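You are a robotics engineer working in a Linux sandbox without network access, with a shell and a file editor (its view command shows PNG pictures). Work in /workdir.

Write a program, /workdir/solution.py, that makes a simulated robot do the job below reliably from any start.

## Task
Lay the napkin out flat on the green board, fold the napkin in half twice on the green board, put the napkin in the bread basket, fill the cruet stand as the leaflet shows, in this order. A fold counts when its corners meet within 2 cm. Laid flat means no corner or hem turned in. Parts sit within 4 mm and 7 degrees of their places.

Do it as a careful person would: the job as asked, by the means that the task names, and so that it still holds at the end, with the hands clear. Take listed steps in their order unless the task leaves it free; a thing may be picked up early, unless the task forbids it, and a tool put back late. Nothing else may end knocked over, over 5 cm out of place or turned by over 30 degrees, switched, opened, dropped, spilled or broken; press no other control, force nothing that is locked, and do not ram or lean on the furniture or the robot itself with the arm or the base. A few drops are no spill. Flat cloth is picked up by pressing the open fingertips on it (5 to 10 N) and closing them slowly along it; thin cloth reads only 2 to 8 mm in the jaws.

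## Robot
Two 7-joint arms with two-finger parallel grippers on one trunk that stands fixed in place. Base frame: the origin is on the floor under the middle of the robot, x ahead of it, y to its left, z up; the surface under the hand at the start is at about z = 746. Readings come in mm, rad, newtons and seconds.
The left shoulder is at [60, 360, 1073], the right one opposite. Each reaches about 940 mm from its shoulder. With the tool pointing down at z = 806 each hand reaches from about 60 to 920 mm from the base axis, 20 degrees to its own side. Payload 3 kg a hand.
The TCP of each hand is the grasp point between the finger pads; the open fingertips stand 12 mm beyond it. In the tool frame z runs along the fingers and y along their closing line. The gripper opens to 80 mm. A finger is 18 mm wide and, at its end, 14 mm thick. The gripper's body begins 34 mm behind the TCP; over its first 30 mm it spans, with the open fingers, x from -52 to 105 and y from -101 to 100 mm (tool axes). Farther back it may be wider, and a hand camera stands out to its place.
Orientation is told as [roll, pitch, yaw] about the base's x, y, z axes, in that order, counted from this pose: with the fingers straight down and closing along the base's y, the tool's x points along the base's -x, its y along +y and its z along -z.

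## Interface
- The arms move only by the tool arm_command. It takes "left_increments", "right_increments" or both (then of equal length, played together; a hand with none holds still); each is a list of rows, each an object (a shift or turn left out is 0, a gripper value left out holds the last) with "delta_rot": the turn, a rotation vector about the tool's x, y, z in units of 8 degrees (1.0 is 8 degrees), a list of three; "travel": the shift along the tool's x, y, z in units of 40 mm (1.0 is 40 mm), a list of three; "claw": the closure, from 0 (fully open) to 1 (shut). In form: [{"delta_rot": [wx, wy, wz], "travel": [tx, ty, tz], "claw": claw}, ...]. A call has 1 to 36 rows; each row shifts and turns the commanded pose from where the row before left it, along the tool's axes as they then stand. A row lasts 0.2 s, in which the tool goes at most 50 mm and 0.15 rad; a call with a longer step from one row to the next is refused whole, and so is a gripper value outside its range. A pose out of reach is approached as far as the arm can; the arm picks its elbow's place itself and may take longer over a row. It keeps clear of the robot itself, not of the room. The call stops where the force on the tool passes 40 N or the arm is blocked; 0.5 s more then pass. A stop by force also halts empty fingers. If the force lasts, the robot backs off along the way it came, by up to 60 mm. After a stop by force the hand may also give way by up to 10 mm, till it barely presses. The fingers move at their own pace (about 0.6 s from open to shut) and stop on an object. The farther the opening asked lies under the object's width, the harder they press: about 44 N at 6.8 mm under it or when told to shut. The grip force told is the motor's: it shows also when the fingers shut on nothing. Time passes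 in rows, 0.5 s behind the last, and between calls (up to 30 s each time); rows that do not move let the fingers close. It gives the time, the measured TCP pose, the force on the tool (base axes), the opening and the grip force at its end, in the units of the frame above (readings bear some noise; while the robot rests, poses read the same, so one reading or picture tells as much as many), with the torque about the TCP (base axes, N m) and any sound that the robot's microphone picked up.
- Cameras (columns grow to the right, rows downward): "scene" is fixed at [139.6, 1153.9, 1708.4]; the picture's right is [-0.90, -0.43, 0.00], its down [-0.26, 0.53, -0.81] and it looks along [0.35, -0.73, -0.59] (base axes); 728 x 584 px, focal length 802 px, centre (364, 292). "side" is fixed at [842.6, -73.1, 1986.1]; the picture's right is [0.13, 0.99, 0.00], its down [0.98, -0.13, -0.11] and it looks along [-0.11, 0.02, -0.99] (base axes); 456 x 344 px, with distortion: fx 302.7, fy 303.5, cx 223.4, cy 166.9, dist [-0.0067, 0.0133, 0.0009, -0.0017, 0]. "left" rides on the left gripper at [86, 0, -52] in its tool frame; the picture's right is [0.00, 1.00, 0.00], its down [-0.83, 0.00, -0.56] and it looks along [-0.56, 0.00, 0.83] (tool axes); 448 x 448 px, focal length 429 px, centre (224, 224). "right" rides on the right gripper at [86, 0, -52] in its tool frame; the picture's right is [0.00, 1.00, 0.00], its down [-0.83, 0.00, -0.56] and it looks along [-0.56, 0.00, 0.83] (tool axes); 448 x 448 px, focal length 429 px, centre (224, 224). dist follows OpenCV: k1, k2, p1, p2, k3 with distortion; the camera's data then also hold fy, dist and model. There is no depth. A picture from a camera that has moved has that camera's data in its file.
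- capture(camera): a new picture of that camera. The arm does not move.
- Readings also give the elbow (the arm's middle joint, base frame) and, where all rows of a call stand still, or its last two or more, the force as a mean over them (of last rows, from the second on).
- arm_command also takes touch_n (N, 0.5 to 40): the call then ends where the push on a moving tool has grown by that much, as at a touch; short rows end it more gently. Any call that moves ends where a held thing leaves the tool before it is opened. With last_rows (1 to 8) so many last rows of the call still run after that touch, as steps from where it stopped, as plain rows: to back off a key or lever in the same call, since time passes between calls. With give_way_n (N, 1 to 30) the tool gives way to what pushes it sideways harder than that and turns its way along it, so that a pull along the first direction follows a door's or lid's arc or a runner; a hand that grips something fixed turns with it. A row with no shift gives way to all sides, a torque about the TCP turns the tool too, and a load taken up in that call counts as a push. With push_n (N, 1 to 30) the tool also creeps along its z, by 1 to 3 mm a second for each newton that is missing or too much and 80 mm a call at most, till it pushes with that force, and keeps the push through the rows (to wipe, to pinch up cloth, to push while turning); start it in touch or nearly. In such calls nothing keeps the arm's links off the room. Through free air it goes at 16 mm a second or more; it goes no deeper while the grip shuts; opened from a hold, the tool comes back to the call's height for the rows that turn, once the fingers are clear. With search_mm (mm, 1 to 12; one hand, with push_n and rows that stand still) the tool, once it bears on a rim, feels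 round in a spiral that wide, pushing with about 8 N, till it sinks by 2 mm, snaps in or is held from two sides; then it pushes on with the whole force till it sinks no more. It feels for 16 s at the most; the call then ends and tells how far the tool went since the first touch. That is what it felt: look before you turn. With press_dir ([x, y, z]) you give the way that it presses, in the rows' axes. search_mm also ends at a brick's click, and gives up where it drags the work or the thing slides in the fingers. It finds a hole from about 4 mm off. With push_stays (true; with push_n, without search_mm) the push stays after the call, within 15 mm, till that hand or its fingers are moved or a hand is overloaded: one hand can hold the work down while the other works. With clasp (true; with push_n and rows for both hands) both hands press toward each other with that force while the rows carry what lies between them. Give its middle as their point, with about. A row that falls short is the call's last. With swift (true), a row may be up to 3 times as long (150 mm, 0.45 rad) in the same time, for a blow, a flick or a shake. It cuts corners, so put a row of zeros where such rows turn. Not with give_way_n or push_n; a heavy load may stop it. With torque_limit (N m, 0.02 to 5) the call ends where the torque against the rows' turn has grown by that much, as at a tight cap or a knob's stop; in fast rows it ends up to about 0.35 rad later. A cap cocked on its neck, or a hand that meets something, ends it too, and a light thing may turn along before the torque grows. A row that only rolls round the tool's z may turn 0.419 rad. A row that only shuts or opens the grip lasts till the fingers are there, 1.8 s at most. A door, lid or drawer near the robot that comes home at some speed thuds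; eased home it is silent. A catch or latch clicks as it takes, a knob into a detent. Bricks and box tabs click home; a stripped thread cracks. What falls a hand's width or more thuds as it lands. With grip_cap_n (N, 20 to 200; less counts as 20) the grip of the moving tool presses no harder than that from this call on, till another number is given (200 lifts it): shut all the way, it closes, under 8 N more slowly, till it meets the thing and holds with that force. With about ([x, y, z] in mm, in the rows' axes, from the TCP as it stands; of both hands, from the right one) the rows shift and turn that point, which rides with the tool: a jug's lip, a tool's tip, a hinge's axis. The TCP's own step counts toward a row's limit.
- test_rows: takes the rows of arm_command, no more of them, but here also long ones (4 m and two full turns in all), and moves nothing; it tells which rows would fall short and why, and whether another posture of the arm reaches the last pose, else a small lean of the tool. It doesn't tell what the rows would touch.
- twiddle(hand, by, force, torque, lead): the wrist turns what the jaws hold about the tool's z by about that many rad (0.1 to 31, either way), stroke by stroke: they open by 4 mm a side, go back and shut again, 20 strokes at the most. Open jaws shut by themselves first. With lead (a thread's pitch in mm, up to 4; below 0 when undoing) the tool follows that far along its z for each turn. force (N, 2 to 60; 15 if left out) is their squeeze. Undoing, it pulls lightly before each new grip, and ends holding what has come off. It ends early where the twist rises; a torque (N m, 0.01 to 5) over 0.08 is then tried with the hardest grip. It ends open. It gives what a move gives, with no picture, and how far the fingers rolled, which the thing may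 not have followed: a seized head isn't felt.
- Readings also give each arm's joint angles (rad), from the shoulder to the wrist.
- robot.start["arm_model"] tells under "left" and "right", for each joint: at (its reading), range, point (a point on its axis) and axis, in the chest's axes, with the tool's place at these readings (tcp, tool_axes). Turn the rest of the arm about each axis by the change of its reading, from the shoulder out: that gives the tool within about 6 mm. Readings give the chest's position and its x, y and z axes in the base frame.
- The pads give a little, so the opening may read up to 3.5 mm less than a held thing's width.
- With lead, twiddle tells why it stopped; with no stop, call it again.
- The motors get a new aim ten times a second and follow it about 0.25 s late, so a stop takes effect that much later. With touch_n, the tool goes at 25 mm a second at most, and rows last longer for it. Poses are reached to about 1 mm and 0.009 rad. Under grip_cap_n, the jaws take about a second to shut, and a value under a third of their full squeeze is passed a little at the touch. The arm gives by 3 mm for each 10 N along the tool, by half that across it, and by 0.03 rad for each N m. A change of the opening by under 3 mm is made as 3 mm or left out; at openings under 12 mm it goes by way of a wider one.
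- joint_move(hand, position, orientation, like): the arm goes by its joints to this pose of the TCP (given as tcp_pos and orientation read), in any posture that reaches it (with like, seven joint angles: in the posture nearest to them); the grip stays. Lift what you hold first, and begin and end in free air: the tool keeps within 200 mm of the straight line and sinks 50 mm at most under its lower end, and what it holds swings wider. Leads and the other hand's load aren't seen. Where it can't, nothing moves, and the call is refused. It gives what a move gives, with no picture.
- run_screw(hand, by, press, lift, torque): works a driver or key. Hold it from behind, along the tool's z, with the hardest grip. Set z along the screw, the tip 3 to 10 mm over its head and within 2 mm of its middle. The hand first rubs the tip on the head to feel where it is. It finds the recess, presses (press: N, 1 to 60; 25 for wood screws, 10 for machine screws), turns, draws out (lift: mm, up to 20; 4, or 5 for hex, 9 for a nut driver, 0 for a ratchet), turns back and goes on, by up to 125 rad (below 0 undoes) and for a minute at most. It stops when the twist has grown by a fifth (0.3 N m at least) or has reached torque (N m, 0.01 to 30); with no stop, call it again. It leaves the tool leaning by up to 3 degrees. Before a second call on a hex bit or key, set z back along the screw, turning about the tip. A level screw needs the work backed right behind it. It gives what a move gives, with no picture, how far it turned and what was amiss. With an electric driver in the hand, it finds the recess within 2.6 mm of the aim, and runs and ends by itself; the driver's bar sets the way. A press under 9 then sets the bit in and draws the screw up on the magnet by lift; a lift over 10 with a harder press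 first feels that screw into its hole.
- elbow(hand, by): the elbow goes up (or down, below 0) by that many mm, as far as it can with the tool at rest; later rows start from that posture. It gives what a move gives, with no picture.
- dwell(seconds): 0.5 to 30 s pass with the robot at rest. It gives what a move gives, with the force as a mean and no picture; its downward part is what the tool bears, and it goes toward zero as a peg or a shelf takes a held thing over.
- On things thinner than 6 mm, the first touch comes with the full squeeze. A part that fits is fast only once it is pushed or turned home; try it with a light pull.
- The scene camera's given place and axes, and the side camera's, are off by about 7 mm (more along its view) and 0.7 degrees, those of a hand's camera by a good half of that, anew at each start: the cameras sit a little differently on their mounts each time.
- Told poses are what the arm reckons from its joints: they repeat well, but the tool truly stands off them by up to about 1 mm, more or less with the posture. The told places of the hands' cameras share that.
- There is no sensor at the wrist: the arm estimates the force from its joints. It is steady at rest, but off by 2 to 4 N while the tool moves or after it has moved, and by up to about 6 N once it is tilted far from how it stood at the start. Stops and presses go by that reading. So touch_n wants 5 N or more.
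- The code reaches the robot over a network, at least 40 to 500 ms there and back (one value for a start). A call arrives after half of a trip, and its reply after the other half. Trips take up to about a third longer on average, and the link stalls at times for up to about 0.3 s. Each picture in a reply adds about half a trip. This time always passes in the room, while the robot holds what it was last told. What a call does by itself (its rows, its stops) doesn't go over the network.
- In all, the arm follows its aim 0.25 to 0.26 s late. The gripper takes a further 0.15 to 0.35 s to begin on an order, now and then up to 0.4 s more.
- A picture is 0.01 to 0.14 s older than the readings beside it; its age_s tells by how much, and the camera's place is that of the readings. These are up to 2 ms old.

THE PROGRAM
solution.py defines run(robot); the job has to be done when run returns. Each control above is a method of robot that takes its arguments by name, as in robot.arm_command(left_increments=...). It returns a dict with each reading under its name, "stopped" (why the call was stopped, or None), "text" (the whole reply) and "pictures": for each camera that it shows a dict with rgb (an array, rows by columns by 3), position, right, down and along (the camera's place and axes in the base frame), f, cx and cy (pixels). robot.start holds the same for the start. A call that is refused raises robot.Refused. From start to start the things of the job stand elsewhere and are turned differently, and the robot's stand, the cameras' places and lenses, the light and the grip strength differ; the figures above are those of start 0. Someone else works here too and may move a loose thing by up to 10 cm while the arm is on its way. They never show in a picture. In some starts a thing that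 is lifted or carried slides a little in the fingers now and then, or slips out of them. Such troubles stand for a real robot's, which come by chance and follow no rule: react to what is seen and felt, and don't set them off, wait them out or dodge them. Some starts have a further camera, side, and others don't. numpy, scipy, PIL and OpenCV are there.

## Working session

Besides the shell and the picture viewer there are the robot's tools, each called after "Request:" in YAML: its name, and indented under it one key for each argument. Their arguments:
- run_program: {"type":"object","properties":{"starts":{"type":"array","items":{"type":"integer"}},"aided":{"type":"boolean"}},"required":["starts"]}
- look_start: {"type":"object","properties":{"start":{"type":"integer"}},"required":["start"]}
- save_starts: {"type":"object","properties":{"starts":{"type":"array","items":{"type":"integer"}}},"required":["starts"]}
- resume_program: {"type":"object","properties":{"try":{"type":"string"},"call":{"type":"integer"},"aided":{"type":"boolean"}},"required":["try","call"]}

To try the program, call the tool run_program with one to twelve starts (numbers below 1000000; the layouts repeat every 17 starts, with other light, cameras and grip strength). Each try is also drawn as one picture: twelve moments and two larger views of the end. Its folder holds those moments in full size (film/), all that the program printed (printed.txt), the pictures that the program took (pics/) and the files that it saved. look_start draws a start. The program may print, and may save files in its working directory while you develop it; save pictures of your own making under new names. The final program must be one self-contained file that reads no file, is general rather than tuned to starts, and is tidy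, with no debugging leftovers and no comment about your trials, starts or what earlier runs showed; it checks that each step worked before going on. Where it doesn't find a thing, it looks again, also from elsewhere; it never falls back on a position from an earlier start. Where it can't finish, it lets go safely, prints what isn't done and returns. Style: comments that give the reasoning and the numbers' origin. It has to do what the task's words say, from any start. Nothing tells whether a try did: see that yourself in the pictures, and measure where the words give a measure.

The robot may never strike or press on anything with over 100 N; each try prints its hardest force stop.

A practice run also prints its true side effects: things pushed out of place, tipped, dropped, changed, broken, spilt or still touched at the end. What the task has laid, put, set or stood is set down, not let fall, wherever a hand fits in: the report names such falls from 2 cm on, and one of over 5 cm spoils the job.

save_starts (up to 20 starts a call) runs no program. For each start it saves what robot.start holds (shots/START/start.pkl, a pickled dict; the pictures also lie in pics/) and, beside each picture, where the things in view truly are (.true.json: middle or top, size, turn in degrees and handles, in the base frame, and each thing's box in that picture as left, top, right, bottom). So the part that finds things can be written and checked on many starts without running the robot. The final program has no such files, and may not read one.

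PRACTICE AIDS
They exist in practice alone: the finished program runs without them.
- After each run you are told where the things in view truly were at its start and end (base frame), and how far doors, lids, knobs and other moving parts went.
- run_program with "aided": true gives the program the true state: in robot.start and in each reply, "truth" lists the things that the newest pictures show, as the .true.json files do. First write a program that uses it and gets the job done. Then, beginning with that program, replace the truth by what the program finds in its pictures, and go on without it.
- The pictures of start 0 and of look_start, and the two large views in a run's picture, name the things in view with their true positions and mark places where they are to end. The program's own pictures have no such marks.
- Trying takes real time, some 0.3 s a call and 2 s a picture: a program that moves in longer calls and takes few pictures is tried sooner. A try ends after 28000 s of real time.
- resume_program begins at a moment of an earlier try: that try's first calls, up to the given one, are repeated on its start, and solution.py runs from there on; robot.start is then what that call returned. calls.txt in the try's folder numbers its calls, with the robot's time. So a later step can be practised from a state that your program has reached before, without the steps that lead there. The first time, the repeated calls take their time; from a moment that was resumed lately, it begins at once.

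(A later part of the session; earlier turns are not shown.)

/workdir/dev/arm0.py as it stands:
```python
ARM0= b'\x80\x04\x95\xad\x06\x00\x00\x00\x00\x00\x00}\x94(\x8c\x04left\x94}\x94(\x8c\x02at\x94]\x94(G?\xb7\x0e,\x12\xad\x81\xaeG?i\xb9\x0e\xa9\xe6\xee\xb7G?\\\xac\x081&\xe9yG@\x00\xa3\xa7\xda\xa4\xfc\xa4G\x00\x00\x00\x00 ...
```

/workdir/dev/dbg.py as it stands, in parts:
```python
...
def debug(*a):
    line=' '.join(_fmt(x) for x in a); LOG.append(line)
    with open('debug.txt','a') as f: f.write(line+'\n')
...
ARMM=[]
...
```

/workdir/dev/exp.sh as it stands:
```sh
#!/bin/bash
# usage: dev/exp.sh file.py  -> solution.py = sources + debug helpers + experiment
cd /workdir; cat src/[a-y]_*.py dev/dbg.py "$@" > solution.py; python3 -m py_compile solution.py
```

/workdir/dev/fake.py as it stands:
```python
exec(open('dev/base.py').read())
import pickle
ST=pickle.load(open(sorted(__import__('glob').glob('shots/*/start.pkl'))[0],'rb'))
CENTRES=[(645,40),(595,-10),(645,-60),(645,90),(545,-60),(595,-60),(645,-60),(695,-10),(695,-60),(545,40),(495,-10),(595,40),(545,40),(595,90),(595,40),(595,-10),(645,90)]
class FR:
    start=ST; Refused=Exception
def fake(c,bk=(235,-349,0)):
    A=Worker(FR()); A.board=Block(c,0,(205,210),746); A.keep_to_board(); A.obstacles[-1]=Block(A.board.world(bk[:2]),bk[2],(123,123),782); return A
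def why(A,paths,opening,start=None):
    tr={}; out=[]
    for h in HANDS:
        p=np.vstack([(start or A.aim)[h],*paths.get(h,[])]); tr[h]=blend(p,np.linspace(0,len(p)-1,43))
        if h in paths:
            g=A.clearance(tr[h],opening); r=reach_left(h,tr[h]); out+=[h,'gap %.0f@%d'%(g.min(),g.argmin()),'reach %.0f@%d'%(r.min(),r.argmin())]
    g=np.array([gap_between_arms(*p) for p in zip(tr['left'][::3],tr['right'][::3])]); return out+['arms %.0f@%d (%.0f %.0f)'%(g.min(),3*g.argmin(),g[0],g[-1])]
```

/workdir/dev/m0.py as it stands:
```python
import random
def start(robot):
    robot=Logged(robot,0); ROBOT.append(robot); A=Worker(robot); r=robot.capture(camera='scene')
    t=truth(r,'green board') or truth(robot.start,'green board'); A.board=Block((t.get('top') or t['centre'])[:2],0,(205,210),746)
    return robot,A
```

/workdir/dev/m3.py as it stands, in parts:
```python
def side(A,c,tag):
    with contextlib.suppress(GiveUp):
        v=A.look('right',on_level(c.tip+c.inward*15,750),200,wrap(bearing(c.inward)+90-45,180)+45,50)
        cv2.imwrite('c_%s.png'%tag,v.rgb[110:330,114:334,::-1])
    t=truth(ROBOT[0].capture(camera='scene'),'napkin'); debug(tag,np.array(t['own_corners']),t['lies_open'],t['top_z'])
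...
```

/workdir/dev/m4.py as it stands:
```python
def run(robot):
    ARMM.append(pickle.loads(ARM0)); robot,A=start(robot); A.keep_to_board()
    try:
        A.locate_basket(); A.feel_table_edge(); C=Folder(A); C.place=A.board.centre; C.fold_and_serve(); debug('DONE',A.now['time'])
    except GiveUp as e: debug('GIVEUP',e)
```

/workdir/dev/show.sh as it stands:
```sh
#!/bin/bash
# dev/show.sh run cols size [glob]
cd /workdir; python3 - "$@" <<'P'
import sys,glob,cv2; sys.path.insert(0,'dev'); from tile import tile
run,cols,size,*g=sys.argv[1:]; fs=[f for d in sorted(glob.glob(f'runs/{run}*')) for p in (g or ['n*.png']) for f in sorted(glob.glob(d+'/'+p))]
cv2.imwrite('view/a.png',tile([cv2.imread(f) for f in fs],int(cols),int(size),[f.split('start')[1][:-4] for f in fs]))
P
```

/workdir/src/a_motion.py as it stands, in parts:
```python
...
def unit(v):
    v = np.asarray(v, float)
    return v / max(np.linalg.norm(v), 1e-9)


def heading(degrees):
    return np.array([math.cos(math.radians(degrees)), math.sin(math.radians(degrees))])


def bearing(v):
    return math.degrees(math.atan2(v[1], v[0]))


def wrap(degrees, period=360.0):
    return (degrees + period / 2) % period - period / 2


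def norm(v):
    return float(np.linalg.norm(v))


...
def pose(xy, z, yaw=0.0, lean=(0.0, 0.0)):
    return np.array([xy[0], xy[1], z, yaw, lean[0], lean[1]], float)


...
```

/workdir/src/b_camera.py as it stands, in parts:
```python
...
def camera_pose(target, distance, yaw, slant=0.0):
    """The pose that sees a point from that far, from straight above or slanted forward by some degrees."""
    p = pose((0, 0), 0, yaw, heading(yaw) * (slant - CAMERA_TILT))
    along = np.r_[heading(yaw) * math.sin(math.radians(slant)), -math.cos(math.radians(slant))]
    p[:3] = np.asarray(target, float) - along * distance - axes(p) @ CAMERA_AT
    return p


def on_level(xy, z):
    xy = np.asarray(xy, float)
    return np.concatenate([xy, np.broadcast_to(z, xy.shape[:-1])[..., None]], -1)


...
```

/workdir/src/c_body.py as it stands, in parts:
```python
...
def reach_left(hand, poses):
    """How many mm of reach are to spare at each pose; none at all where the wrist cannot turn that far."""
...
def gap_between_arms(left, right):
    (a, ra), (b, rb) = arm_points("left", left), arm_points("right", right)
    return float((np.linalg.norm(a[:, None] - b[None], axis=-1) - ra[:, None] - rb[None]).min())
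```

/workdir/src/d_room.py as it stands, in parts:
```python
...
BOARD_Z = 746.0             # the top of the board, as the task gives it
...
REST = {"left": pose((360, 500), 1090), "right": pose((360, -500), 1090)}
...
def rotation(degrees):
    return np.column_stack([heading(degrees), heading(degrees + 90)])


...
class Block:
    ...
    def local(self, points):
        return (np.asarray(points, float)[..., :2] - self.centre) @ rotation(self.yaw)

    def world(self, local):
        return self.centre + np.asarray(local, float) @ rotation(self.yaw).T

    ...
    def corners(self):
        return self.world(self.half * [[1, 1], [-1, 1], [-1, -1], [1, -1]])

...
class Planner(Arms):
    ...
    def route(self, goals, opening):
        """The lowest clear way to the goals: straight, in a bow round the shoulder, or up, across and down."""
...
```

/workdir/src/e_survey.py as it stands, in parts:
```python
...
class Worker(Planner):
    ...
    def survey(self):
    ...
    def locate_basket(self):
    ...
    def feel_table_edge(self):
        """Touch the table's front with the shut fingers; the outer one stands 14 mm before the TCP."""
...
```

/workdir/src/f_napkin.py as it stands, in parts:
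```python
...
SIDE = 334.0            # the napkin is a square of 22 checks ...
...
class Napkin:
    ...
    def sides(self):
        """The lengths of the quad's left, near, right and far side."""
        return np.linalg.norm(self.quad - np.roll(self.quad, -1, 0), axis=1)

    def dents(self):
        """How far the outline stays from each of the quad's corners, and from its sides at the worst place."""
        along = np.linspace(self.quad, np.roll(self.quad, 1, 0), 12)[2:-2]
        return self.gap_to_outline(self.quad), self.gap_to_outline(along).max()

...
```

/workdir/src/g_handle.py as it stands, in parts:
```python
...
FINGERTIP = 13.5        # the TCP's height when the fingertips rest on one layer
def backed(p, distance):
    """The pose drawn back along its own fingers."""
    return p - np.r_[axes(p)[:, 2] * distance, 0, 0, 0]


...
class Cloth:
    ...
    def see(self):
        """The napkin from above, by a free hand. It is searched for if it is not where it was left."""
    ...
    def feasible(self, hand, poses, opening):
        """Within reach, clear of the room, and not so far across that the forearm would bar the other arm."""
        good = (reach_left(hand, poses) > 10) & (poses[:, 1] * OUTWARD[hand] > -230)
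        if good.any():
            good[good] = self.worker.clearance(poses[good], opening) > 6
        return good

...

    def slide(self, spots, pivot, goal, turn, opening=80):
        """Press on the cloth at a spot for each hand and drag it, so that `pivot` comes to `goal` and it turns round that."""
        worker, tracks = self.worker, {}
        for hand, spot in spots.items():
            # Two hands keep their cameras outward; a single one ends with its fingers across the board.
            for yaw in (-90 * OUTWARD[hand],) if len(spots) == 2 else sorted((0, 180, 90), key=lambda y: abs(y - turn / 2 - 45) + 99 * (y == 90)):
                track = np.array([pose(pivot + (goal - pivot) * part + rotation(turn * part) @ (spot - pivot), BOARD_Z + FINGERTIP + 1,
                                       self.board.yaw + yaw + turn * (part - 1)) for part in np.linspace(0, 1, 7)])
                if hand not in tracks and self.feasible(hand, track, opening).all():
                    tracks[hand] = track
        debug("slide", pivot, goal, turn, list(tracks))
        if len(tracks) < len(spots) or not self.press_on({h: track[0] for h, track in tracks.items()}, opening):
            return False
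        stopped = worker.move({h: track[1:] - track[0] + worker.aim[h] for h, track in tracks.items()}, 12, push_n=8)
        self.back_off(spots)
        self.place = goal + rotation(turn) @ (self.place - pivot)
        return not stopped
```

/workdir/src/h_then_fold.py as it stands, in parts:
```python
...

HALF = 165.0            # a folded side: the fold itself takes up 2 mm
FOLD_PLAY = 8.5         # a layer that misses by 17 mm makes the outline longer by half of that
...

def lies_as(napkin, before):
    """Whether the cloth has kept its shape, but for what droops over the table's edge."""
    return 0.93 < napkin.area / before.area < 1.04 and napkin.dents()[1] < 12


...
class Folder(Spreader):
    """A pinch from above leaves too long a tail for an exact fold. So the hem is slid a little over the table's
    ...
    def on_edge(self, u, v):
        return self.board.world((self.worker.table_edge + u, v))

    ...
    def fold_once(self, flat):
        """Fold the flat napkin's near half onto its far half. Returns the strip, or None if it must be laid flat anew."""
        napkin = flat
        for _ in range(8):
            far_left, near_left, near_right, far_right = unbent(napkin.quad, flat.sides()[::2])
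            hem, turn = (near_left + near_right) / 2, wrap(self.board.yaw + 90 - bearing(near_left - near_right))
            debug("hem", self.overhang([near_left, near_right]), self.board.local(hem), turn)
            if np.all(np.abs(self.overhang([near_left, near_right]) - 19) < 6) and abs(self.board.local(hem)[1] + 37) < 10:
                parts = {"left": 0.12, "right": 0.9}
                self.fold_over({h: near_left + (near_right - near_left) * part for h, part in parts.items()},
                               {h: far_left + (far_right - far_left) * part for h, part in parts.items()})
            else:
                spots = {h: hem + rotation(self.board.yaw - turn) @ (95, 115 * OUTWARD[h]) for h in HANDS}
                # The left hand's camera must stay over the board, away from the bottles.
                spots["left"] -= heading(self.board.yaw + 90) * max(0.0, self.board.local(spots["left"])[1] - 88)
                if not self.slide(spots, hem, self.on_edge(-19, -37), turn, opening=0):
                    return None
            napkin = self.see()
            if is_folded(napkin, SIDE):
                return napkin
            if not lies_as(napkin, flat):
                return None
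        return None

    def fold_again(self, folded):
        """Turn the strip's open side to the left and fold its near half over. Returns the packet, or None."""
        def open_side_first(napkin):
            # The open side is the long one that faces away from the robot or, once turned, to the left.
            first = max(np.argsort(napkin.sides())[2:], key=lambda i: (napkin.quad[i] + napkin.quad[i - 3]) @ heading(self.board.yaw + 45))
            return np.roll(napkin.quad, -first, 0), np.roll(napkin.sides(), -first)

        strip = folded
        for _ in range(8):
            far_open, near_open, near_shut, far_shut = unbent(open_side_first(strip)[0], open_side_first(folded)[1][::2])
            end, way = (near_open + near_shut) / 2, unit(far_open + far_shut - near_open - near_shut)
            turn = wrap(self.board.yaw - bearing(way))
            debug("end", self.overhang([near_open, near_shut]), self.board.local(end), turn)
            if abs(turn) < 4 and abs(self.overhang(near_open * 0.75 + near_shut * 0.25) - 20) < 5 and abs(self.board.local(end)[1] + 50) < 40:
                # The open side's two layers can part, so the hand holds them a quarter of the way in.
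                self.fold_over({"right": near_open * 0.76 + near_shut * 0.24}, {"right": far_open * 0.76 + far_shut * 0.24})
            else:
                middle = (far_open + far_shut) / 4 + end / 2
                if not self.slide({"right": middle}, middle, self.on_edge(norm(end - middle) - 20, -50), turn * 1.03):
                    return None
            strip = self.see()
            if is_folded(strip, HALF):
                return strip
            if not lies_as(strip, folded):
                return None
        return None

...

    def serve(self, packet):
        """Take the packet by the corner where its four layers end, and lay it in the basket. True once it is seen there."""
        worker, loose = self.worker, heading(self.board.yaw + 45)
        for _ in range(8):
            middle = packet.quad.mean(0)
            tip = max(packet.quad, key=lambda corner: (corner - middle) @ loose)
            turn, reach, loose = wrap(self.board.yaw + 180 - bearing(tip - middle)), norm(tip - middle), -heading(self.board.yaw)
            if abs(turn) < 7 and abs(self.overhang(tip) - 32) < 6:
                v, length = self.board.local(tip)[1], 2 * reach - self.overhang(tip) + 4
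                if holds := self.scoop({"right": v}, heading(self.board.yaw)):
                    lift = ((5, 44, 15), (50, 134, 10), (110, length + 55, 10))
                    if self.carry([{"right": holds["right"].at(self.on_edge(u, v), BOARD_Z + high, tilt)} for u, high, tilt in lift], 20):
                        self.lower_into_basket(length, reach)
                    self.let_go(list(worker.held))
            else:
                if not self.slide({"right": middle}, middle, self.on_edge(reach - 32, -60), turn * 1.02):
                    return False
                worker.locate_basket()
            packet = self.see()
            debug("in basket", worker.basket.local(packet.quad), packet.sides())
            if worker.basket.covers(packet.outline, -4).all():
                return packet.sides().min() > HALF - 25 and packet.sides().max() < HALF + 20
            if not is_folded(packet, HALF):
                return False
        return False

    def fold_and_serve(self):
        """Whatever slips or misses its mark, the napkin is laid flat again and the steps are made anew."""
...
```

View /workdir/view/a.png

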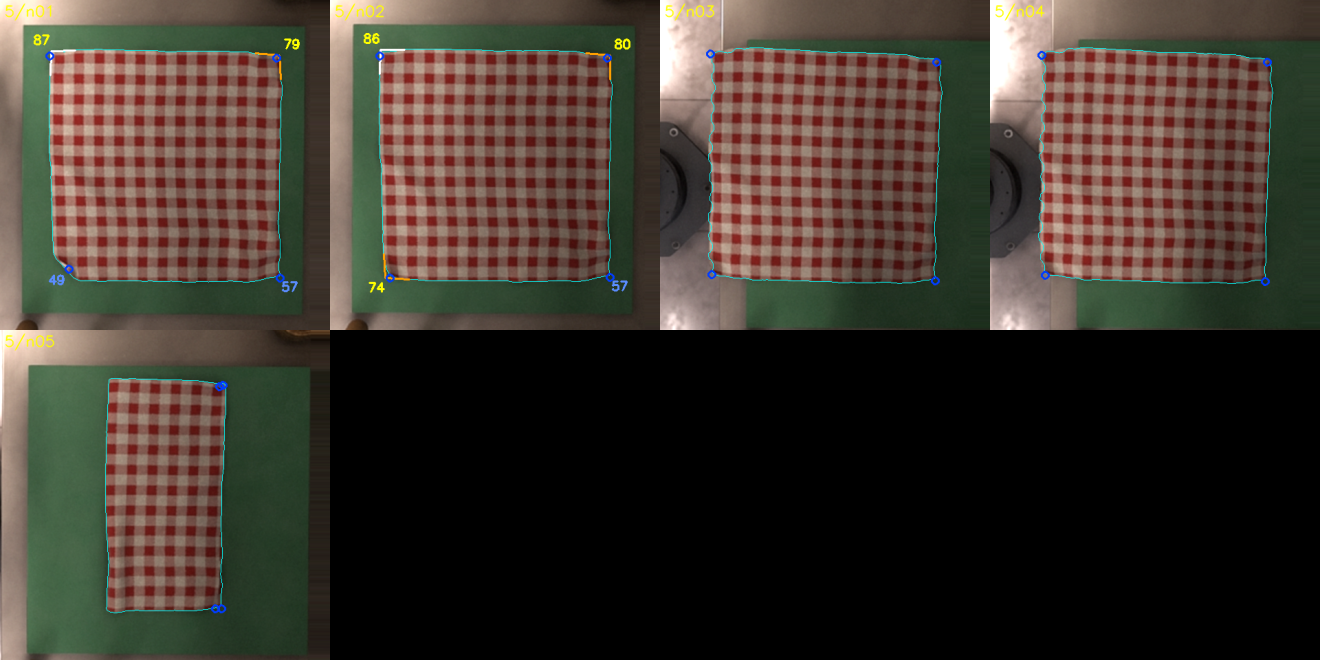

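```bash
cd /workdir; python3 - <<'P'
s=open('src/h_then_fold.py').read()
old=s[s.index('HALF = 165.0'):s.index('def lies_as(')]
new='''OVERHANG = 21.0         # enough for the pads to hold, and not so much that the hem droops out of their reach
ATTEMPTS = 1


def is_folded(napkin, before):
    """Whether the outline is half of the one before, which is given by its left, near, right and far side.

    A layer that misses by 17 mm along the fold's way makes the outline longer by half of that, and wider by all of it if across."""
    sides, (corners, along) = napkin.sides(), napkin.dents()
    longer, wider = sides[::2] - before[::2] / 2, sides[1::2] - before[1::2].max()
    debug("folded?", longer, wider, corners, along)
    return along < 12 and corners.max() < 20 and np.all(np.abs(longer) < 8.5) and np.all(np.abs(wider) < 15)


'''
s=s.replace(old,new)
s=s.replace("- 19) < 6) and abs(self.board.local(hem)[1] + 37) < 10","- OVERHANG) < 5) and abs(self.board.local(hem)[1] + 37) < 10")
s=s.replace("self.on_edge(-19, -37), turn, opening=0)","self.on_edge(-OVERHANG - 1.5, -37), turn, opening=0)")
s=s.replace("if is_folded(napkin, SIDE):","if is_folded(napkin, flat.sides()):")
s=s.replace('''        strip = folded
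''','''        strip, (_, sides) = folded, open_side_first(folded)
''').replace("open_side_first(folded)[1][::2])","sides[::2])")
s=s.replace("near_shut * 0.25) - 20) < 5","near_shut * 0.25) - OVERHANG) < 5").replace("norm(end - middle) - 20, -50)","norm(end - middle) - OVERHANG, -50)")
s=s.replace("if is_folded(strip, HALF):","if is_folded(strip, sides):")
s=s.replace('''    def serve(self, packet):''','''    def serve(self, folded):''').replace("worker, loose = self.worker, heading(self.board.yaw + 45)","worker, packet, loose = self.worker, folded, heading(self.board.yaw + 45)")
s=s.replace("return packet.sides().min() > HALF - 25 and packet.sides().max() < HALF + 20","return packet.sides().min() > SIDE / 2 - 27 and packet.sides().max() < SIDE / 2 + 22")
s=s.replace("if not is_folded(packet, HALF):","if not lies_as(packet, folded):")
s=s.replace('''                parts = {"left": 0.12, "right": 0.9}''','''                parts = {"left": 0.12, "right": 0.89}''')
open('src/h_then_fold.py','w').write(s)
P
grep -n "HALF" src/h_then_fold.py; dev/exp.sh dev/arm0.py dev/m0.py dev/m4.py
```

```text
(no output)
```

Request:
resume_program:
  try: "070_start5"
  call: 85
  aided: true

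```text
start 5: the program ran to its end; ended at 397 s after 73 calls; force stops 0; side effects: none; picture: runs/081_start5/film.png
truly, at the start (base frame, mm): napkin middle [533.0, -399.0, 755.0], its own corners [[599.0, -341.0, 741.0], [636.0, -435.0, 742.0], [475.0, -535.0, 741.0], [452.0, -281.0, 742.0]], 38% lying open; green board top [595.0, -60.0, 746.0], turned 90.0 degrees; bread basket top [843.0, -439.0, 745.0], turned -100.0 degrees; cruet stand middle [727.0, 287.0, 796.0], turned -85.0 degrees; oil cruet middle [497.0, 211.0, 810.0], turned 88.0 degrees; chilli oil bottle middle [605.0, 260.0, 789.0], turned 158.0 degrees; vinegar cruet middle [721.0, 442.0, 810.0], turned -142.0 degrees; salt shaker middle [466.0, 275.0, 773.0], turned 173.0 degrees; toothpick holder middle [398.0, 177.0, 771.0], turned -162.0 degrees; pepper shaker middle [563.0, 457.0, 773.0], turned -13.0 degrees; bread basket middle [843.0, -439.0, 760.0], turned -100.0 degrees
truly, at the end (base frame, mm): napkin middle [560.0, -88.0, 750.0], its own corners [[430.0, 34.0, 747.0], [669.0, -32.0, 749.0], [673.0, -29.0, 750.0], [656.0, -43.0, 769.0]], 36% lying open; green board top [595.0, -60.0, 746.0], turned 90.0 degrees; bread basket top [843.0, -439.0, 745.0], turned -100.0 degrees; cruet stand middle [727.0, 287.0, 796.0], turned -85.0 degrees; oil cruet middle [497.0, 211.0, 810.0], turned 88.0 degrees; chilli oil bottle middle [605.0, 260.0, 789.0], turned 158.0 degrees; vinegar cruet middle [721.0, 442.0, 810.0], turned -142.0 degrees; salt shaker middle [466.0, 275.0, 773.0], turned 173.0 degrees; toothpick holder middle [398.0, 177.0, 771.0], turned -162.0 degrees; pepper shaker middle [563.0, 457.0, 773.0], turned -13.0 degrees
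```

```bash
cd /workdir; tail -n +7 runs/081*/debug.txt | cut -c1-200; dev/show.sh 081 4 330
```

```text
t 267 area 1.00 [] [[0.89 0] [0.79 1] [0.72 1] [0.58 None]] [[325 336 340 335] [[8.5 11.8 6.7 7.2] 2.07]]
hem [-86 -77] [-162 -11.4] 1.54
slide [433 -71] [328 -97] 1.54 [left right]
  snap 3 0.97 [[660 77 748] [663 -241 750] [335 -255 735] [334 62 752]] 758
folded? [161 162] [-1.36 -3.6] [6.6 8.7 9.0 7.0] 3.8
hem [17.3 19.4] [-262 -37] 0.36
scoop None [1.80 1.80] [0.00 9.9]
  snap 4 0.50 [[668 79 747] [665 -242 750] [670 -246 751] [662 78 748]] 758
folded? [-0.55 4.5] [2.44 -2.10] [5.0 0.23 5.3 4.2] 1.40
end [-314 -152] [-11.2 142] 89
slide [586 -87] [498 -110] 92 [right]
  snap 5 0.50 [[369 2.00 741] [682 -92 749] [687 -89 750] [369 -5.0 742]] 764
folded? [172 153] [-9.0 -3.8] [10.0 5.6 3.4 0.10] 3.4
end [-21.2 41] [-254 -17.8] 14.9
slide [504 -121] [498 -110] 15.3 [right]
  snap 6 0.49 [[338 -24.0 737] [664 -35 749] [667 -31 750] [339 -30 739]] 762
folded? [173 153] [-10.3 -1.69] [9.0 4.4 0.77 0.51] 2.48
end [12.0 30] [-265 -49] 0.50
scoop None [1.80] [0.00]
  snap 7 0.36 [[430 34 747] [669 -32 749] [673 -29.0 750] [656 -43 769]] 777
folded? [127 10.0] [50 -6.7] [1.70 29.6 15.6 8.5] 13.7
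GIVEUP the napkin does not lie folded in the basket
```

View /workdir/view/a.png

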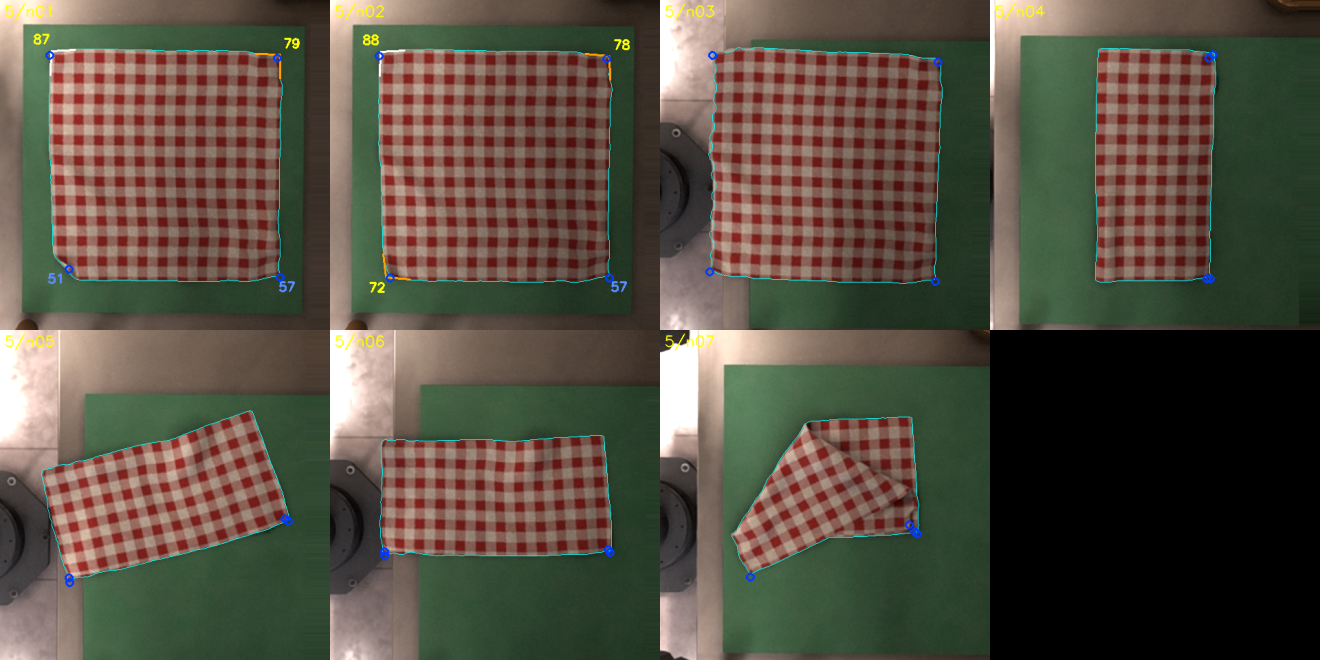

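```bash
cd /workdir; python3 - <<'P'
s=open('src/g_handle.py').read()
old=s[s.index('    def slide(self'):s.index('        debug("slide"')]
new='''    def slide(self, spots, pivot, goal, turn):
        """Press on the cloth at a spot for each hand and drag it, so that `pivot` comes to `goal` and it turns round that."""
        worker, tracks = self.worker, {}
        if len(spots) == 2:
            # Two hands press with shut fingers and keep their cameras away from each other.
            line = wrap(bearing(spots["left"] - spots["right"]) - 90) + 90
            opening, yaws = 0, {"left": [line - 180], "right": [line]}
        else:
            opening, yaws = 80, {"right": [45 - turn / 2 + more for more in (0, 45, -45, 90, -90, 135)]}
        for hand, spot in spots.items():
            for yaw in yaws[hand]:
                track = np.array([pose(pivot + (goal - pivot) * part + rotation(turn * part) @ (spot - pivot), BOARD_Z + FINGERTIP + 1,
                                       yaw + turn * part) for part in np.linspace(0, 1, 10)])
                if hand not in tracks and self.feasible(hand, track, opening).all():
                    tracks[hand] = track
'''
s=s.replace(old,new)
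open('src/g_handle.py','w').write(s)
s=open('src/h_then_fold.py').read()
s=s.replace("OVERHANG = 21.0 ","OVERHANG = 22.5 ").replace("- OVERHANG) < 5) and abs(self.board.local(hem)[1] + 37) < 10","- OVERHANG) < 4.5) and abs(self.board.local(hem)[1] + 37) < 10")
s=s.replace("self.on_edge(-OVERHANG - 1.5, -37), turn, opening=0)","self.on_edge(-OVERHANG - 2, -37), turn)")
s=s.replace("near_shut * 0.25) - OVERHANG) < 5 and abs(self.board.local(end)[1] + 50) < 40","near_shut * 0.25) - OVERHANG) < 3 and abs(self.board.local(end)[1] + 15) < 40")
old=s[s.index("                middle = (far_open + far_shut) / 4"):s.index("            strip = self.see()")]
new='''                # Twisted by one hand, the strip would wrinkle.
                middle = (far_open + far_shut) / 4 + end / 2
                goal = self.on_edge((middle - near_open * 0.75 - near_shut * 0.25) @ way - OVERHANG - 1, -15)
                if not self.slide({"left": middle - way * 82, "right": middle + way * 125}, middle, goal, turn):
                    return None
'''
s=s.replace(old,new)
open('src/h_then_fold.py','w').write(s)
P
cat > dev/f3.py <<'P'
exec(open('dev/fake.py').read())
debug=lambda *a:None
for c in sorted(set(CENTRES)):
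  A=fake(c); A.table_edge=-244; C=Folder(A); board=A.board; out=[]
  def press(P,op):
      A.aim={'left':REST['left'].copy(),'right':camera_pose(on_level(board.world((-150,-30)),746),550,180)}
      r=A.route({h:backed(p,60) for h,p in P.items()},op); A.aim.update(P); out.append(r is not None); return True
  def move(P,*a,**k):
      out.append({h[0]:(round(reach_left(h,np.array(p)).min()),round(np.array(p).reshape(-1,6)[0,3])) for h,p in P.items()})
      if len(P)==2: out.append(round(min(gap_between_arms(a,b) for a,b in zip(P['left'],P['right']))))
  C.press_on=press; A.move=move; C.back_off=lambda h:None
  for m,b in (((-14,-37),-90),((-99,-15),0)):
      m=board.world(m); way=heading(b)
      out.append(C.slide({'left':m-way*82,'right':m+way*125},m,C.on_edge(145,-15),-b))
  hem=board.world((-170,-10)); out.append(C.slide({'left':hem+(95,98),'right':hem+(95,-115)},hem,C.on_edge(-24,-37),0))
  m=board.world((-14,-15)); out.append(C.slide({'right':m},m,C.on_edge(85,-60),135))
  print(c,*out)
P
python3 dev/f3.py
cat > dev/m4.py <<'P'
def run(robot):
    ARMM.append(pickle.loads(ARM0)); robot,A=start(robot); A.survey(); print('MOUNTS',{h:m.round(2).tolist() for h,m in A.mounts.items()},A.board.centre,A.board.yaw,A.board.half)
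    try:
        A.locate_basket(); A.feel_table_edge(); C=Folder(A); C.place=A.board.centre; C.fold_and_serve(); debug('DONE',A.now['time'])
    except GiveUp as e: debug('GIVEUP',e)
P
dev/exp.sh dev/arm0.py dev/m0.py dev/m4.py
```

```text
(495, -10) True {'l': (153, -80), 'r': (170, 100)} -14 True False {'l': (158, 0), 'r': (226, 180)} -14 True True {'l': (104, -90), 'r': (33, 90)} 43 True True {'r': (100, -8)} True
(545, -60) True {'l': (213, -80), 'r': (199, 100)} -22 True False {'l': (225, 0), 'r': (211, 180)} -22 True True {'l': (172, -90), 'r': (48, 90)} 43 True True {'r': (104, -8)} True
(545, 40) True {'l': (148, -80), 'r': (157, 100)} -13 True False {'l': (149, 0), 'r': (157, 180)} -13 True True {'l': (105, -90), 'r': (98, 90)} 43 True True {'r': (167, -8)} True
(595, -60) True {'l': (175, -80), 'r': (168, 100)} -29 True False {'l': (235, 0), 'r': (168, 180)} -29 True True {'l': (205, -90), 'r': (91, 90)} 43 True True {'r': (143, -8)} True
(595, -10) True {'l': (203, -80), 'r': (144, 100)} -20 True False {'l': (218, 0), 'r': (144, 180)} -20 True True {'l': (172, -90), 'r': (111, 90)} 43 True True {'r': (171, -8)} True
(595, 40) True {'l': (183, -80), 'r': (117, 100)} -16 True False {'l': (183, 0), 'r': (117, 180)} -16 True True {'l': (142, -90), 'r': (136, 90)} 43 True True {'r': (165, -8)} True
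(595, 90) True {'l': (151, -80), 'r': (88, 100)} -12 True False {'l': (151, 0), 'r': (88, 180)} -12 True True {'l': (116, -90), 'r': (165, 90)} 43 True True {'r': (134, -8)} True
(645, -60) True {'l': (135, -80), 'r': (123, 100)} -35 True False {'l': (202, 0), 'r': (123, 180)} -35 True True {'l': (195, -90), 'r': (135, 90)} 43 True True {'r': (175, -8)} True
(645, 40) True {'l': (185, -80), 'r': (76, 100)} -18 True False {'l': (219, 0), 'r': (76, 180)} -18 True True {'l': (182, -90), 'r': (177, 90)} 43 True True {'r': (125, -8)} True
(645, 90) True {'l': (190, -80), 'r': (49, 100)} -15 True False {'l': (190, 0), 'r': (49, 180)} -15 True True {'l': (159, -90), 'r': (202, 90)} 43 True True {'r': (96, -8)} True
(695, -60) True {'l': (93, -80), 'r': (78, 100)} -41 True False {'l': (168, 0), 'r': (78, 180)} -41 True True {'l': (154, -90), 'r': (181, 90)} 43 True True {'r': (131, -8)} True
(695, -10) True {'l': (118, -80), 'r': (57, 100)} -30 True False {'l': (201, 0), 'r': (57, 180)} -30 True True {'l': (178, -90), 'r': (198, 90)} 43 True True {'r': (109, -8)} True
```

```bash
cd /workdir; python3 - <<'P'
s=open('src/g_handle.py').read()
old=s[s.index('        for hand, spot in spots.items():\n            for yaw in yaws[hand]'):s.index('                if hand not in tracks and')]
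new='''        middle = np.mean(list(spots.values()), 0)
        for hand, spot in spots.items():
            for yaw in yaws[hand]:
                # Where one hand is behind the other, both lean apart to make room for their wrists.
                track = np.array([pose(pivot + (goal - pivot) * part + rotation(turn * part) @ (spot - pivot), BOARD_Z + FINGERTIP + 1,
                                       yaw + turn * part, rotation(turn * part) @ unit(middle - spot) * (10, 0)) for part in np.linspace(0, 1, 10)])
'''
s=s.replace(old,new)
open('src/g_handle.py','w').write(s)
P
python3 dev/f3.py; dev/exp.sh dev/arm0.py dev/m0.py dev/m4.py
```

```text
(495, -10) True {'l': (138, -80), 'r': (175, 100)} 39 True True {'l': (143, 0), 'r': (198, 180)} 44 True True {'l': (104, -90), 'r': (33, 90)} 43 True True {'r': (100, -8)} True
(545, -60) True {'l': (204, -80), 'r': (181, 100)} 38 True True {'l': (209, 0), 'r': (181, 180)} 38 True True {'l': (172, -90), 'r': (48, 90)} 43 True True {'r': (104, -8)} True
(545, 40) True {'l': (130, -80), 'r': (129, 100)} 39 True True {'l': (131, 0), 'r': (129, 180)} 45 True True {'l': (105, -90), 'r': (98, 90)} 43 True True {'r': (167, -8)} True
(595, -60) True {'l': (179, -80), 'r': (137, 100)} 29 True True {'l': (236, 0), 'r': (137, 180)} 29 True True {'l': (205, -90), 'r': (91, 90)} 43 True True {'r': (143, -8)} True
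(595, -10) True {'l': (197, -80), 'r': (114, 100)} 37 True True {'l': (199, 0), 'r': (114, 180)} 37 True True {'l': (172, -90), 'r': (111, 90)} 43 True True {'r': (171, -8)} True
(595, 40) True {'l': (163, -80), 'r': (88, 100)} 39 True True {'l': (163, 0), 'r': (88, 180)} 43 True True {'l': (142, -90), 'r': (136, 90)} 43 True True {'r': (165, -8)} True
(595, 90) True {'l': (130, -80), 'r': (60, 100)} 39 True True {'l': (130, 0), 'r': (60, 180)} 46 True True {'l': (116, -90), 'r': (165, 90)} 43 True True {'r': (134, -8)} True
(645, -60) True {'l': (139, -80), 'r': (92, 100)} 21 True True {'l': (222, 0), 'r': (92, 180)} 21 True True {'l': (195, -90), 'r': (135, 90)} 43 True True {'r': (175, -8)} True
(645, 40) True {'l': (189, -80), 'r': (46, 100)} 37 True True {'l': (198, 0), 'r': (46, 180)} 37 True True {'l': (182, -90), 'r': (177, 90)} 43 True True {'r': (125, -8)} True
(645, 90) True {'l': (167, -80), 'r': (20, 100)} 39 True True {'l': (167, 0), 'r': (20, 180)} 44 True True {'l': (159, -90), 'r': (202, 90)} 43 True True {'r': (96, -8)} True
(695, -60) True {'l': (98, -80), 'r': (46, 100)} 14 True True {'l': (189, 0), 'r': (46, 180)} 14 True True {'l': (154, -90), 'r': (181, 90)} 43 True True {'r': (131, -8)} True
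(695, -10) True {'l': (123, -80), 'r': (26, 100)} 21 True True {'l': (223, 0), 'r': (26, 180)} 21 True True {'l': (178, -90), 'r': (198, 90)} 43 True True {'r': (109, -8)} True
```

Request:
resume_program:
  try: "070_start5"
  call: 85
  aided: true

```text
start 5: the program crashed; ended at 239 s after 9 calls; force stops 0; side effects: none; picture: runs/082_start5/film.png
truly, at the start (base frame, mm): napkin middle [533.0, -399.0, 755.0], its own corners [[599.0, -341.0, 741.0], [636.0, -435.0, 742.0], [475.0, -535.0, 741.0], [452.0, -281.0, 742.0]], 38% lying open; green board top [595.0, -60.0, 746.0], turned 90.0 degrees; bread basket top [843.0, -439.0, 745.0], turned -100.0 degrees; cruet stand middle [727.0, 287.0, 796.0], turned -85.0 degrees; oil cruet middle [497.0, 211.0, 810.0], turned 88.0 degrees; chilli oil bottle middle [605.0, 260.0, 789.0], turned 158.0 degrees; vinegar cruet middle [721.0, 442.0, 810.0], turned -142.0 degrees; salt shaker middle [466.0, 275.0, 773.0], turned 173.0 degrees; toothpick holder middle [398.0, 177.0, 771.0], turned -162.0 degrees; pepper shaker middle [563.0, 457.0, 773.0], turned -13.0 degrees; bread basket middle [843.0, -439.0, 760.0], turned -100.0 degrees
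truly, at the end (base frame, mm): napkin middle [599.0, -65.0, 747.0], its own corners [[765.0, 93.0, 748.0], [760.0, -225.0, 750.0], [431.0, -229.0, 748.0], [461.0, 77.0, 763.0]], 99% lying open; green board top [595.0, -60.0, 746.0], turned 90.0 degrees; bread basket top [843.0, -439.0, 745.0], turned -100.0 degrees; cruet stand middle [727.0, 287.0, 796.0], turned -85.0 degrees; oil cruet middle [497.0, 211.0, 810.0], turned 88.0 degrees; chilli oil bottle middle [605.0, 260.0, 789.0], turned 158.0 degrees; vinegar cruet middle [721.0, 442.0, 810.0], turned -142.0 degrees; salt shaker middle [466.0, 275.0, 773.0], turned 173.0 degrees; toothpick holder middle [398.0, 177.0, 771.0], turned -162.0 degrees; pepper shaker middle [563.0, 457.0, 773.0], turned -13.0 degrees
Traceback (most recent call last):
  File "solution.py", line 2092, in run
    ARMM.append(pickle.loads(ARM0)); robot,A=start(robot); A.survey(); print('MOUNTS',{h:m.round(2).tolist() for h,m in A.mounts.items()},A.board.centre,A.board.yaw,A.board.half)
                                                           ~~~~~~~~^^
  File "solution.py", line 699, in survey
    self.board = self.find_board()
                 ~~~~~~~~~~~~~~~^^
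  File "solution.py", line 696, in find_board
    raise GiveUp("no green board is to be seen")
<run_path>.GiveUp: no green board is to be seen
```

```bash
cd /workdir; grep MOUNTS runs/082*/printed.txt; tail -n +3 runs/082*/debug.txt | cut -c1-200; dev/show.sh 082 4 330
```

```text
    ARMM.append(pickle.loads(ARM0)); robot,A=start(robot); A.survey(); print('MOUNTS',{h:m.round(2).tolist() for h,m in A.mounts.items()},A.board.centre,A.board.yaw,A.board.half)tail: cannot open 'runs/082*/debug.txt' for reading: No such file or directory
Traceback (most recent call last):
  File "<stdin>", line 3, in <module>
  File "/workdir/dev/tile.py", line 11, in tile
    H=max(i.shape[0] for i in out); W=max(i.shape[1] for i in out)
ValueError: max() iterable argument is empty
```

View /workdir/view/a.png

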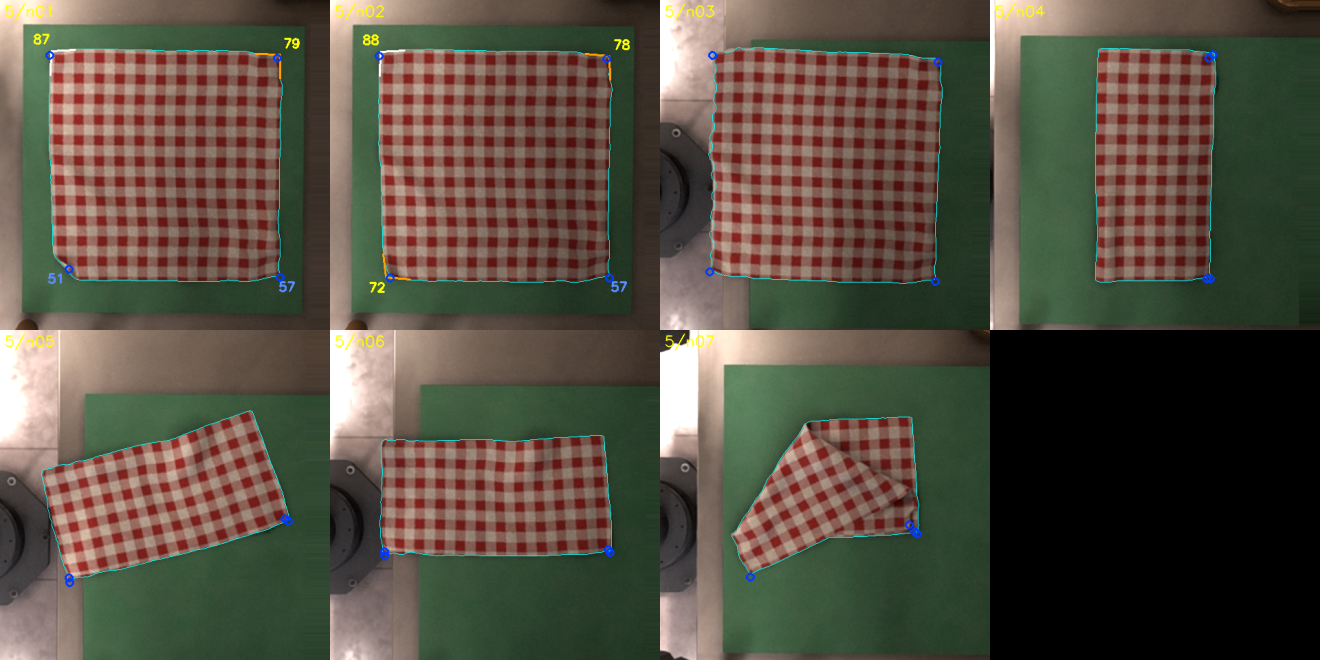

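```bash
cd /workdir; sed -i 's/robot,A=start(robot); A.survey()/robot,A=start(robot); A.find_board=lambda:A.board; A.survey()/' dev/m4.py; dev/exp.sh dev/arm0.py dev/m0.py dev/m4.py
```

```text
(no output)
```

Request:
resume_program:
  try: "070_start5"
  call: 85
  aided: true

```text
start 5: the program ran to its end; ended at 540 s after 139 calls; force stops 0; side effects: none; picture: runs/083_start5/film.png
truly, at the start (base frame, mm): napkin middle [533.0, -399.0, 755.0], its own corners [[599.0, -341.0, 741.0], [636.0, -435.0, 742.0], [475.0, -535.0, 741.0], [452.0, -281.0, 742.0]], 38% lying open; green board top [595.0, -60.0, 746.0], turned 90.0 degrees; bread basket top [843.0, -439.0, 745.0], turned -100.0 degrees; cruet stand middle [727.0, 287.0, 796.0], turned -85.0 degrees; oil cruet middle [497.0, 211.0, 810.0], turned 88.0 degrees; chilli oil bottle middle [605.0, 260.0, 789.0], turned 158.0 degrees; vinegar cruet middle [721.0, 442.0, 810.0], turned -142.0 degrees; salt shaker middle [466.0, 275.0, 773.0], turned 173.0 degrees; toothpick holder middle [398.0, 177.0, 771.0], turned -162.0 degrees; pepper shaker middle [563.0, 457.0, 773.0], turned -13.0 degrees; bread basket middle [843.0, -439.0, 760.0], turned -100.0 degrees
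truly, at the end (base frame, mm): napkin middle [786.0, -371.0, 765.0], its own corners [[814.0, -445.0, 746.0], [612.0, -331.0, 741.0], [808.0, -453.0, 747.0], [776.0, -490.0, 764.0]], 27% lying open; green board top [595.0, -60.0, 746.0], turned 90.0 degrees; bread basket top [843.0, -439.0, 745.0], turned -100.0 degrees; cruet stand middle [727.0, 287.0, 796.0], turned -85.0 degrees; oil cruet middle [497.0, 211.0, 810.0], turned 88.0 degrees; chilli oil bottle middle [605.0, 260.0, 789.0], turned 158.0 degrees; vinegar cruet middle [721.0, 442.0, 810.0], turned -142.0 degrees; salt shaker middle [466.0, 275.0, 773.0], turned 173.0 degrees; toothpick holder middle [398.0, 177.0, 771.0], turned -162.0 degrees; pepper shaker middle [563.0, 457.0, 773.0], turned -13.0 degrees
MOUNTS {'left': [-1.1, 1.05, 1.99, 0.24, -0.34, 0.28], 'right': [-1.55, 0.02, 1.59, 0.02, -0.27, 0.26]} [595.61301522 -60.23159833] 0.10709841545385208 [205.09600979 209.88839309]
```

```bash
cd /workdir; grep MOUNTS runs/083*/printed.txt; tail -n +3 runs/083*/debug.txt | cut -c1-200; dev/show.sh 083 4 330
```

```text
MOUNTS {'left': [-1.1, 1.05, 1.99, 0.24, -0.34, 0.28], 'right': [-1.55, 0.02, 1.59, 0.02, -0.27, 0.26]} [595.61301522 -60.23159833] 0.10709841545385208 [205.09600979 209.88839309]
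  snap 1 0.99 [[765 93 748] [760 -225 750] [431 -229 748] [461 77 763]] 763
t 300 area 0.99 [] [[0.87 0] [0.79 1] [0.58 None] [0.50 None]] [[326 336 339 333] [[7.6 23.7 7.2 6.8] 2.20]]
smooth [454 85] 4 46
  snap 2 0.99 [[765 93 748] [760 -225 750] [431 -229 748] [455 82 758]] 760
t 318 area 0.99 [] [[0.87 0] [0.79 1] [0.58 None] [0.57 None]] [[325 335 339 334] [[8.0 15.1 7.6 7.8] 1.55]]
smooth [451 93] 1 66
  snap 3 0.99 [[765 93 748] [760 -225 750] [431 -229 748] [450 88 764]] 764
t 337 area 0.99 [] [[0.87 0] [0.79 1] [0.78 1] [0.57 None]] [[326 336 338 333] [[7.9 12.2 6.8 6.9] 1.81]]
hem [-87 -77] [-163 -6.0] 1.61
slide [433 -67] [326 -98] 1.61 [left right]
  snap 4 0.97 [[659 69 748] [659 -248 750] [334 -261 731] [334 55 753]] 758
folded? [160 158] [-1.08 -5.8] [7.2 9.1 9.2 6.7] 3.2
hem [19.0 22.5] [-266 -36] 0.60
scoop None [1.80 2.00] [0.00 10.1]
  snap 5 0.50 [[655 64 747] [652 -259 751] [685 -246 750] [656 57 747]] 763
folded? [-1.12 6.7] [1.07 -5.8] [5.9 1.01 2.56 13.5] 4.0
end [-307 -145] [-19.2 130] 87
slide [586 -97] [492 -75] 87 [left right]
  snap 6 0.49 [[339 7.0 736] [657 -20.0 751] [647 14.0 749] [342 7.0 737]] 763
folded? [165 154] [-12.9 1.26] [11.6 7.8 5.4 2.27] 3.5
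end [20.8 31] [-271 -15.4] 0.32
scoop None [2.30] [0.00]
  snap 7 0.27 [[652 5.0 758] [668 -21.0 749] [663 12.0 749] [658 -3.0 768]] 780
folded? [6.3 -1.97] [-6.9 6.4] [11.9 2.62 6.1 1.88] 1.50
slide [582 -72] [446 -121] 141 [right]
basket [844 -439] -10.2 [124 123]
  snap 8 0.27 [[343 -130 752] [350 -104 744] [332 -132 741] [342 -124 761]] 774
in basket [[-327 269] [-465 365] [-563 219] [-422 126]] [167 176 169 171]
slide [450 -119] [440 -121] -2.06 [right]
basket [844 -439] -10.3 [124 123]
  snap 9 0.27 [[334 -126 749] [340 -101 742] [322 -129 734] [332 -119 756]] 772
in basket [[-470 363] [-573 220] [-435 124] [-336 261]] [175 168 170 168]
scoop None [1.00] [0.00]
basket plans [169 166]
  snap 10 0.27 [[814 -445 746] [612 -331 741] [808 -453 747] [776 -490 764]] 806
in basket [[82 92] [-113 160] [-232 92] [-25.3 -70]] [207 138 263 195]
GIVEUP the napkin does not lie folded in the basket
```

View /workdir/view/a.png

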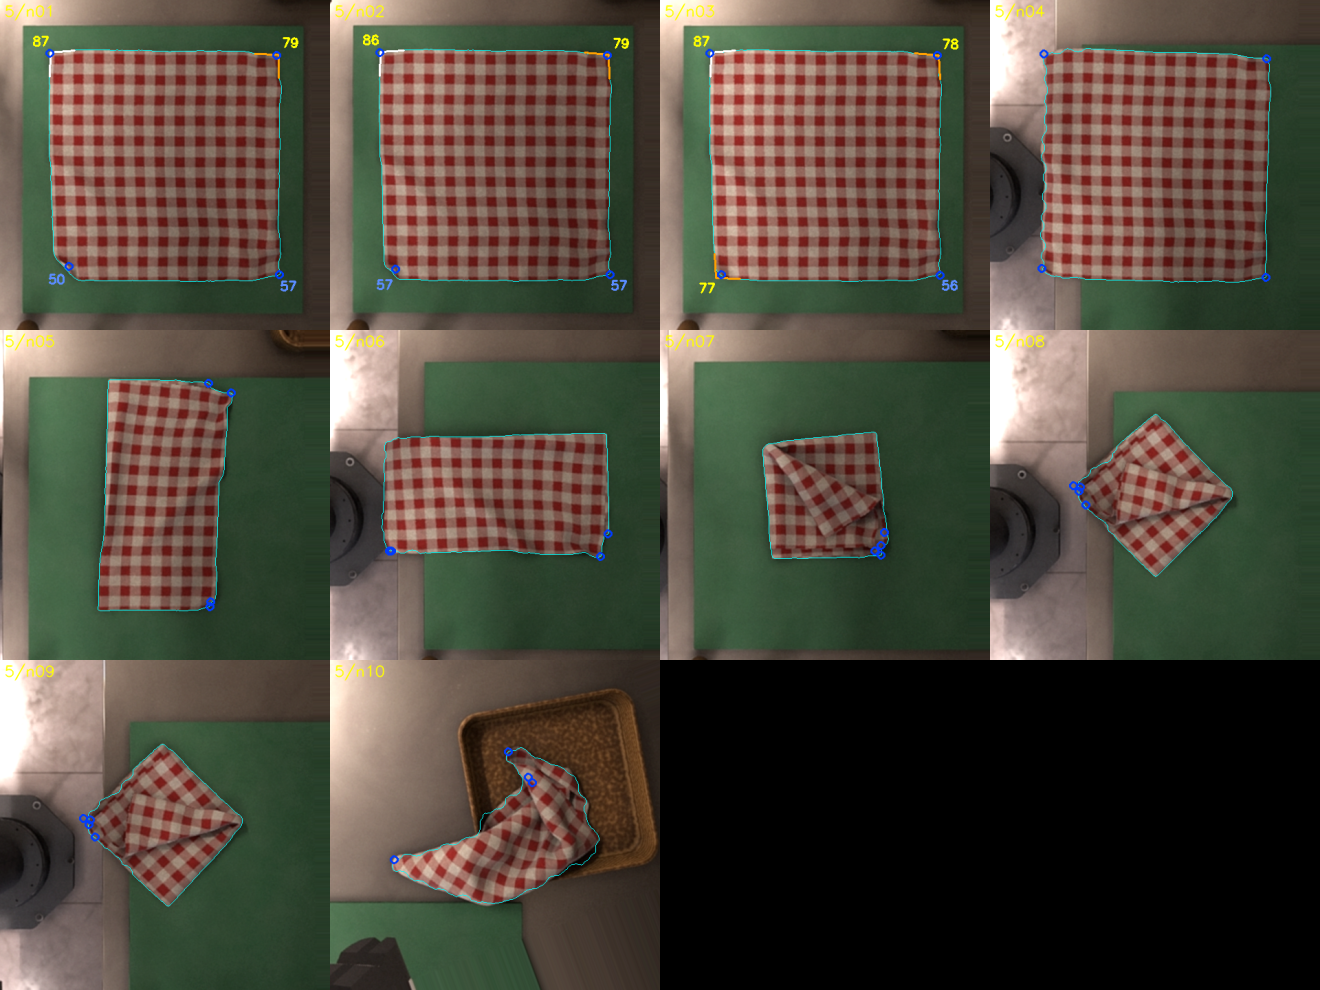

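```bash
cd /workdir; sed -n '130,185p' runs/083*/calls.txt | cut -c1-170
```

```text
130 327.6 s arm_command
131 328.7 s dwell
132 329.9 s arm_command
133 330.7 s arm_command
134 335.4 s arm_command
135 337.2 s elbow
136 337.4 s capture
137 342.4 s arm_command
138 343.9 s arm_command
139 346.3 s arm_command
140 349.0 s arm_command
141 350.2 s arm_command
142 353.8 s arm_command
143 355.0 s elbow
144 358.9 s arm_command
145 359.0 s capture
146 363.4 s arm_command
147 365.0 s arm_command
148 367.0 s arm_command
149 369.1 s arm_command
150 371.7 s arm_command
151 373.7 s arm_command
152 378.7 s arm_command
153 381.0 s arm_command
154 382.6 s arm_command
155 383.6 s arm_command
156 385.0 s arm_command
157 389.4 s arm_command
158 390.6 s elbow
159 394.6 s arm_command
160 394.8 s capture
161 399.6 s arm_command
162 400.8 s elbow
163 402.3 s arm_command
164 404.7 s arm_command
165 409.7 s arm_command
166 410.9 s arm_command
167 414.9 s arm_command
168 416.7 s elbow
169 419.5 s arm_command
170 420.7 s elbow
171 420.9 s capture
172 424.9 s arm_command
173 426.7 s arm_command
174 429.2 s arm_command
175 431.3 s arm_command
176 434.3 s arm_command
177 435.7 s arm_command
178 440.6 s arm_command
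179 442.6 s arm_command
180 444.2 s arm_command
181 445.2 s arm_command
182 446.4 s arm_command
183 447.3 s arm_command
184 451.3 s arm_command
185 451.4 s capture
```

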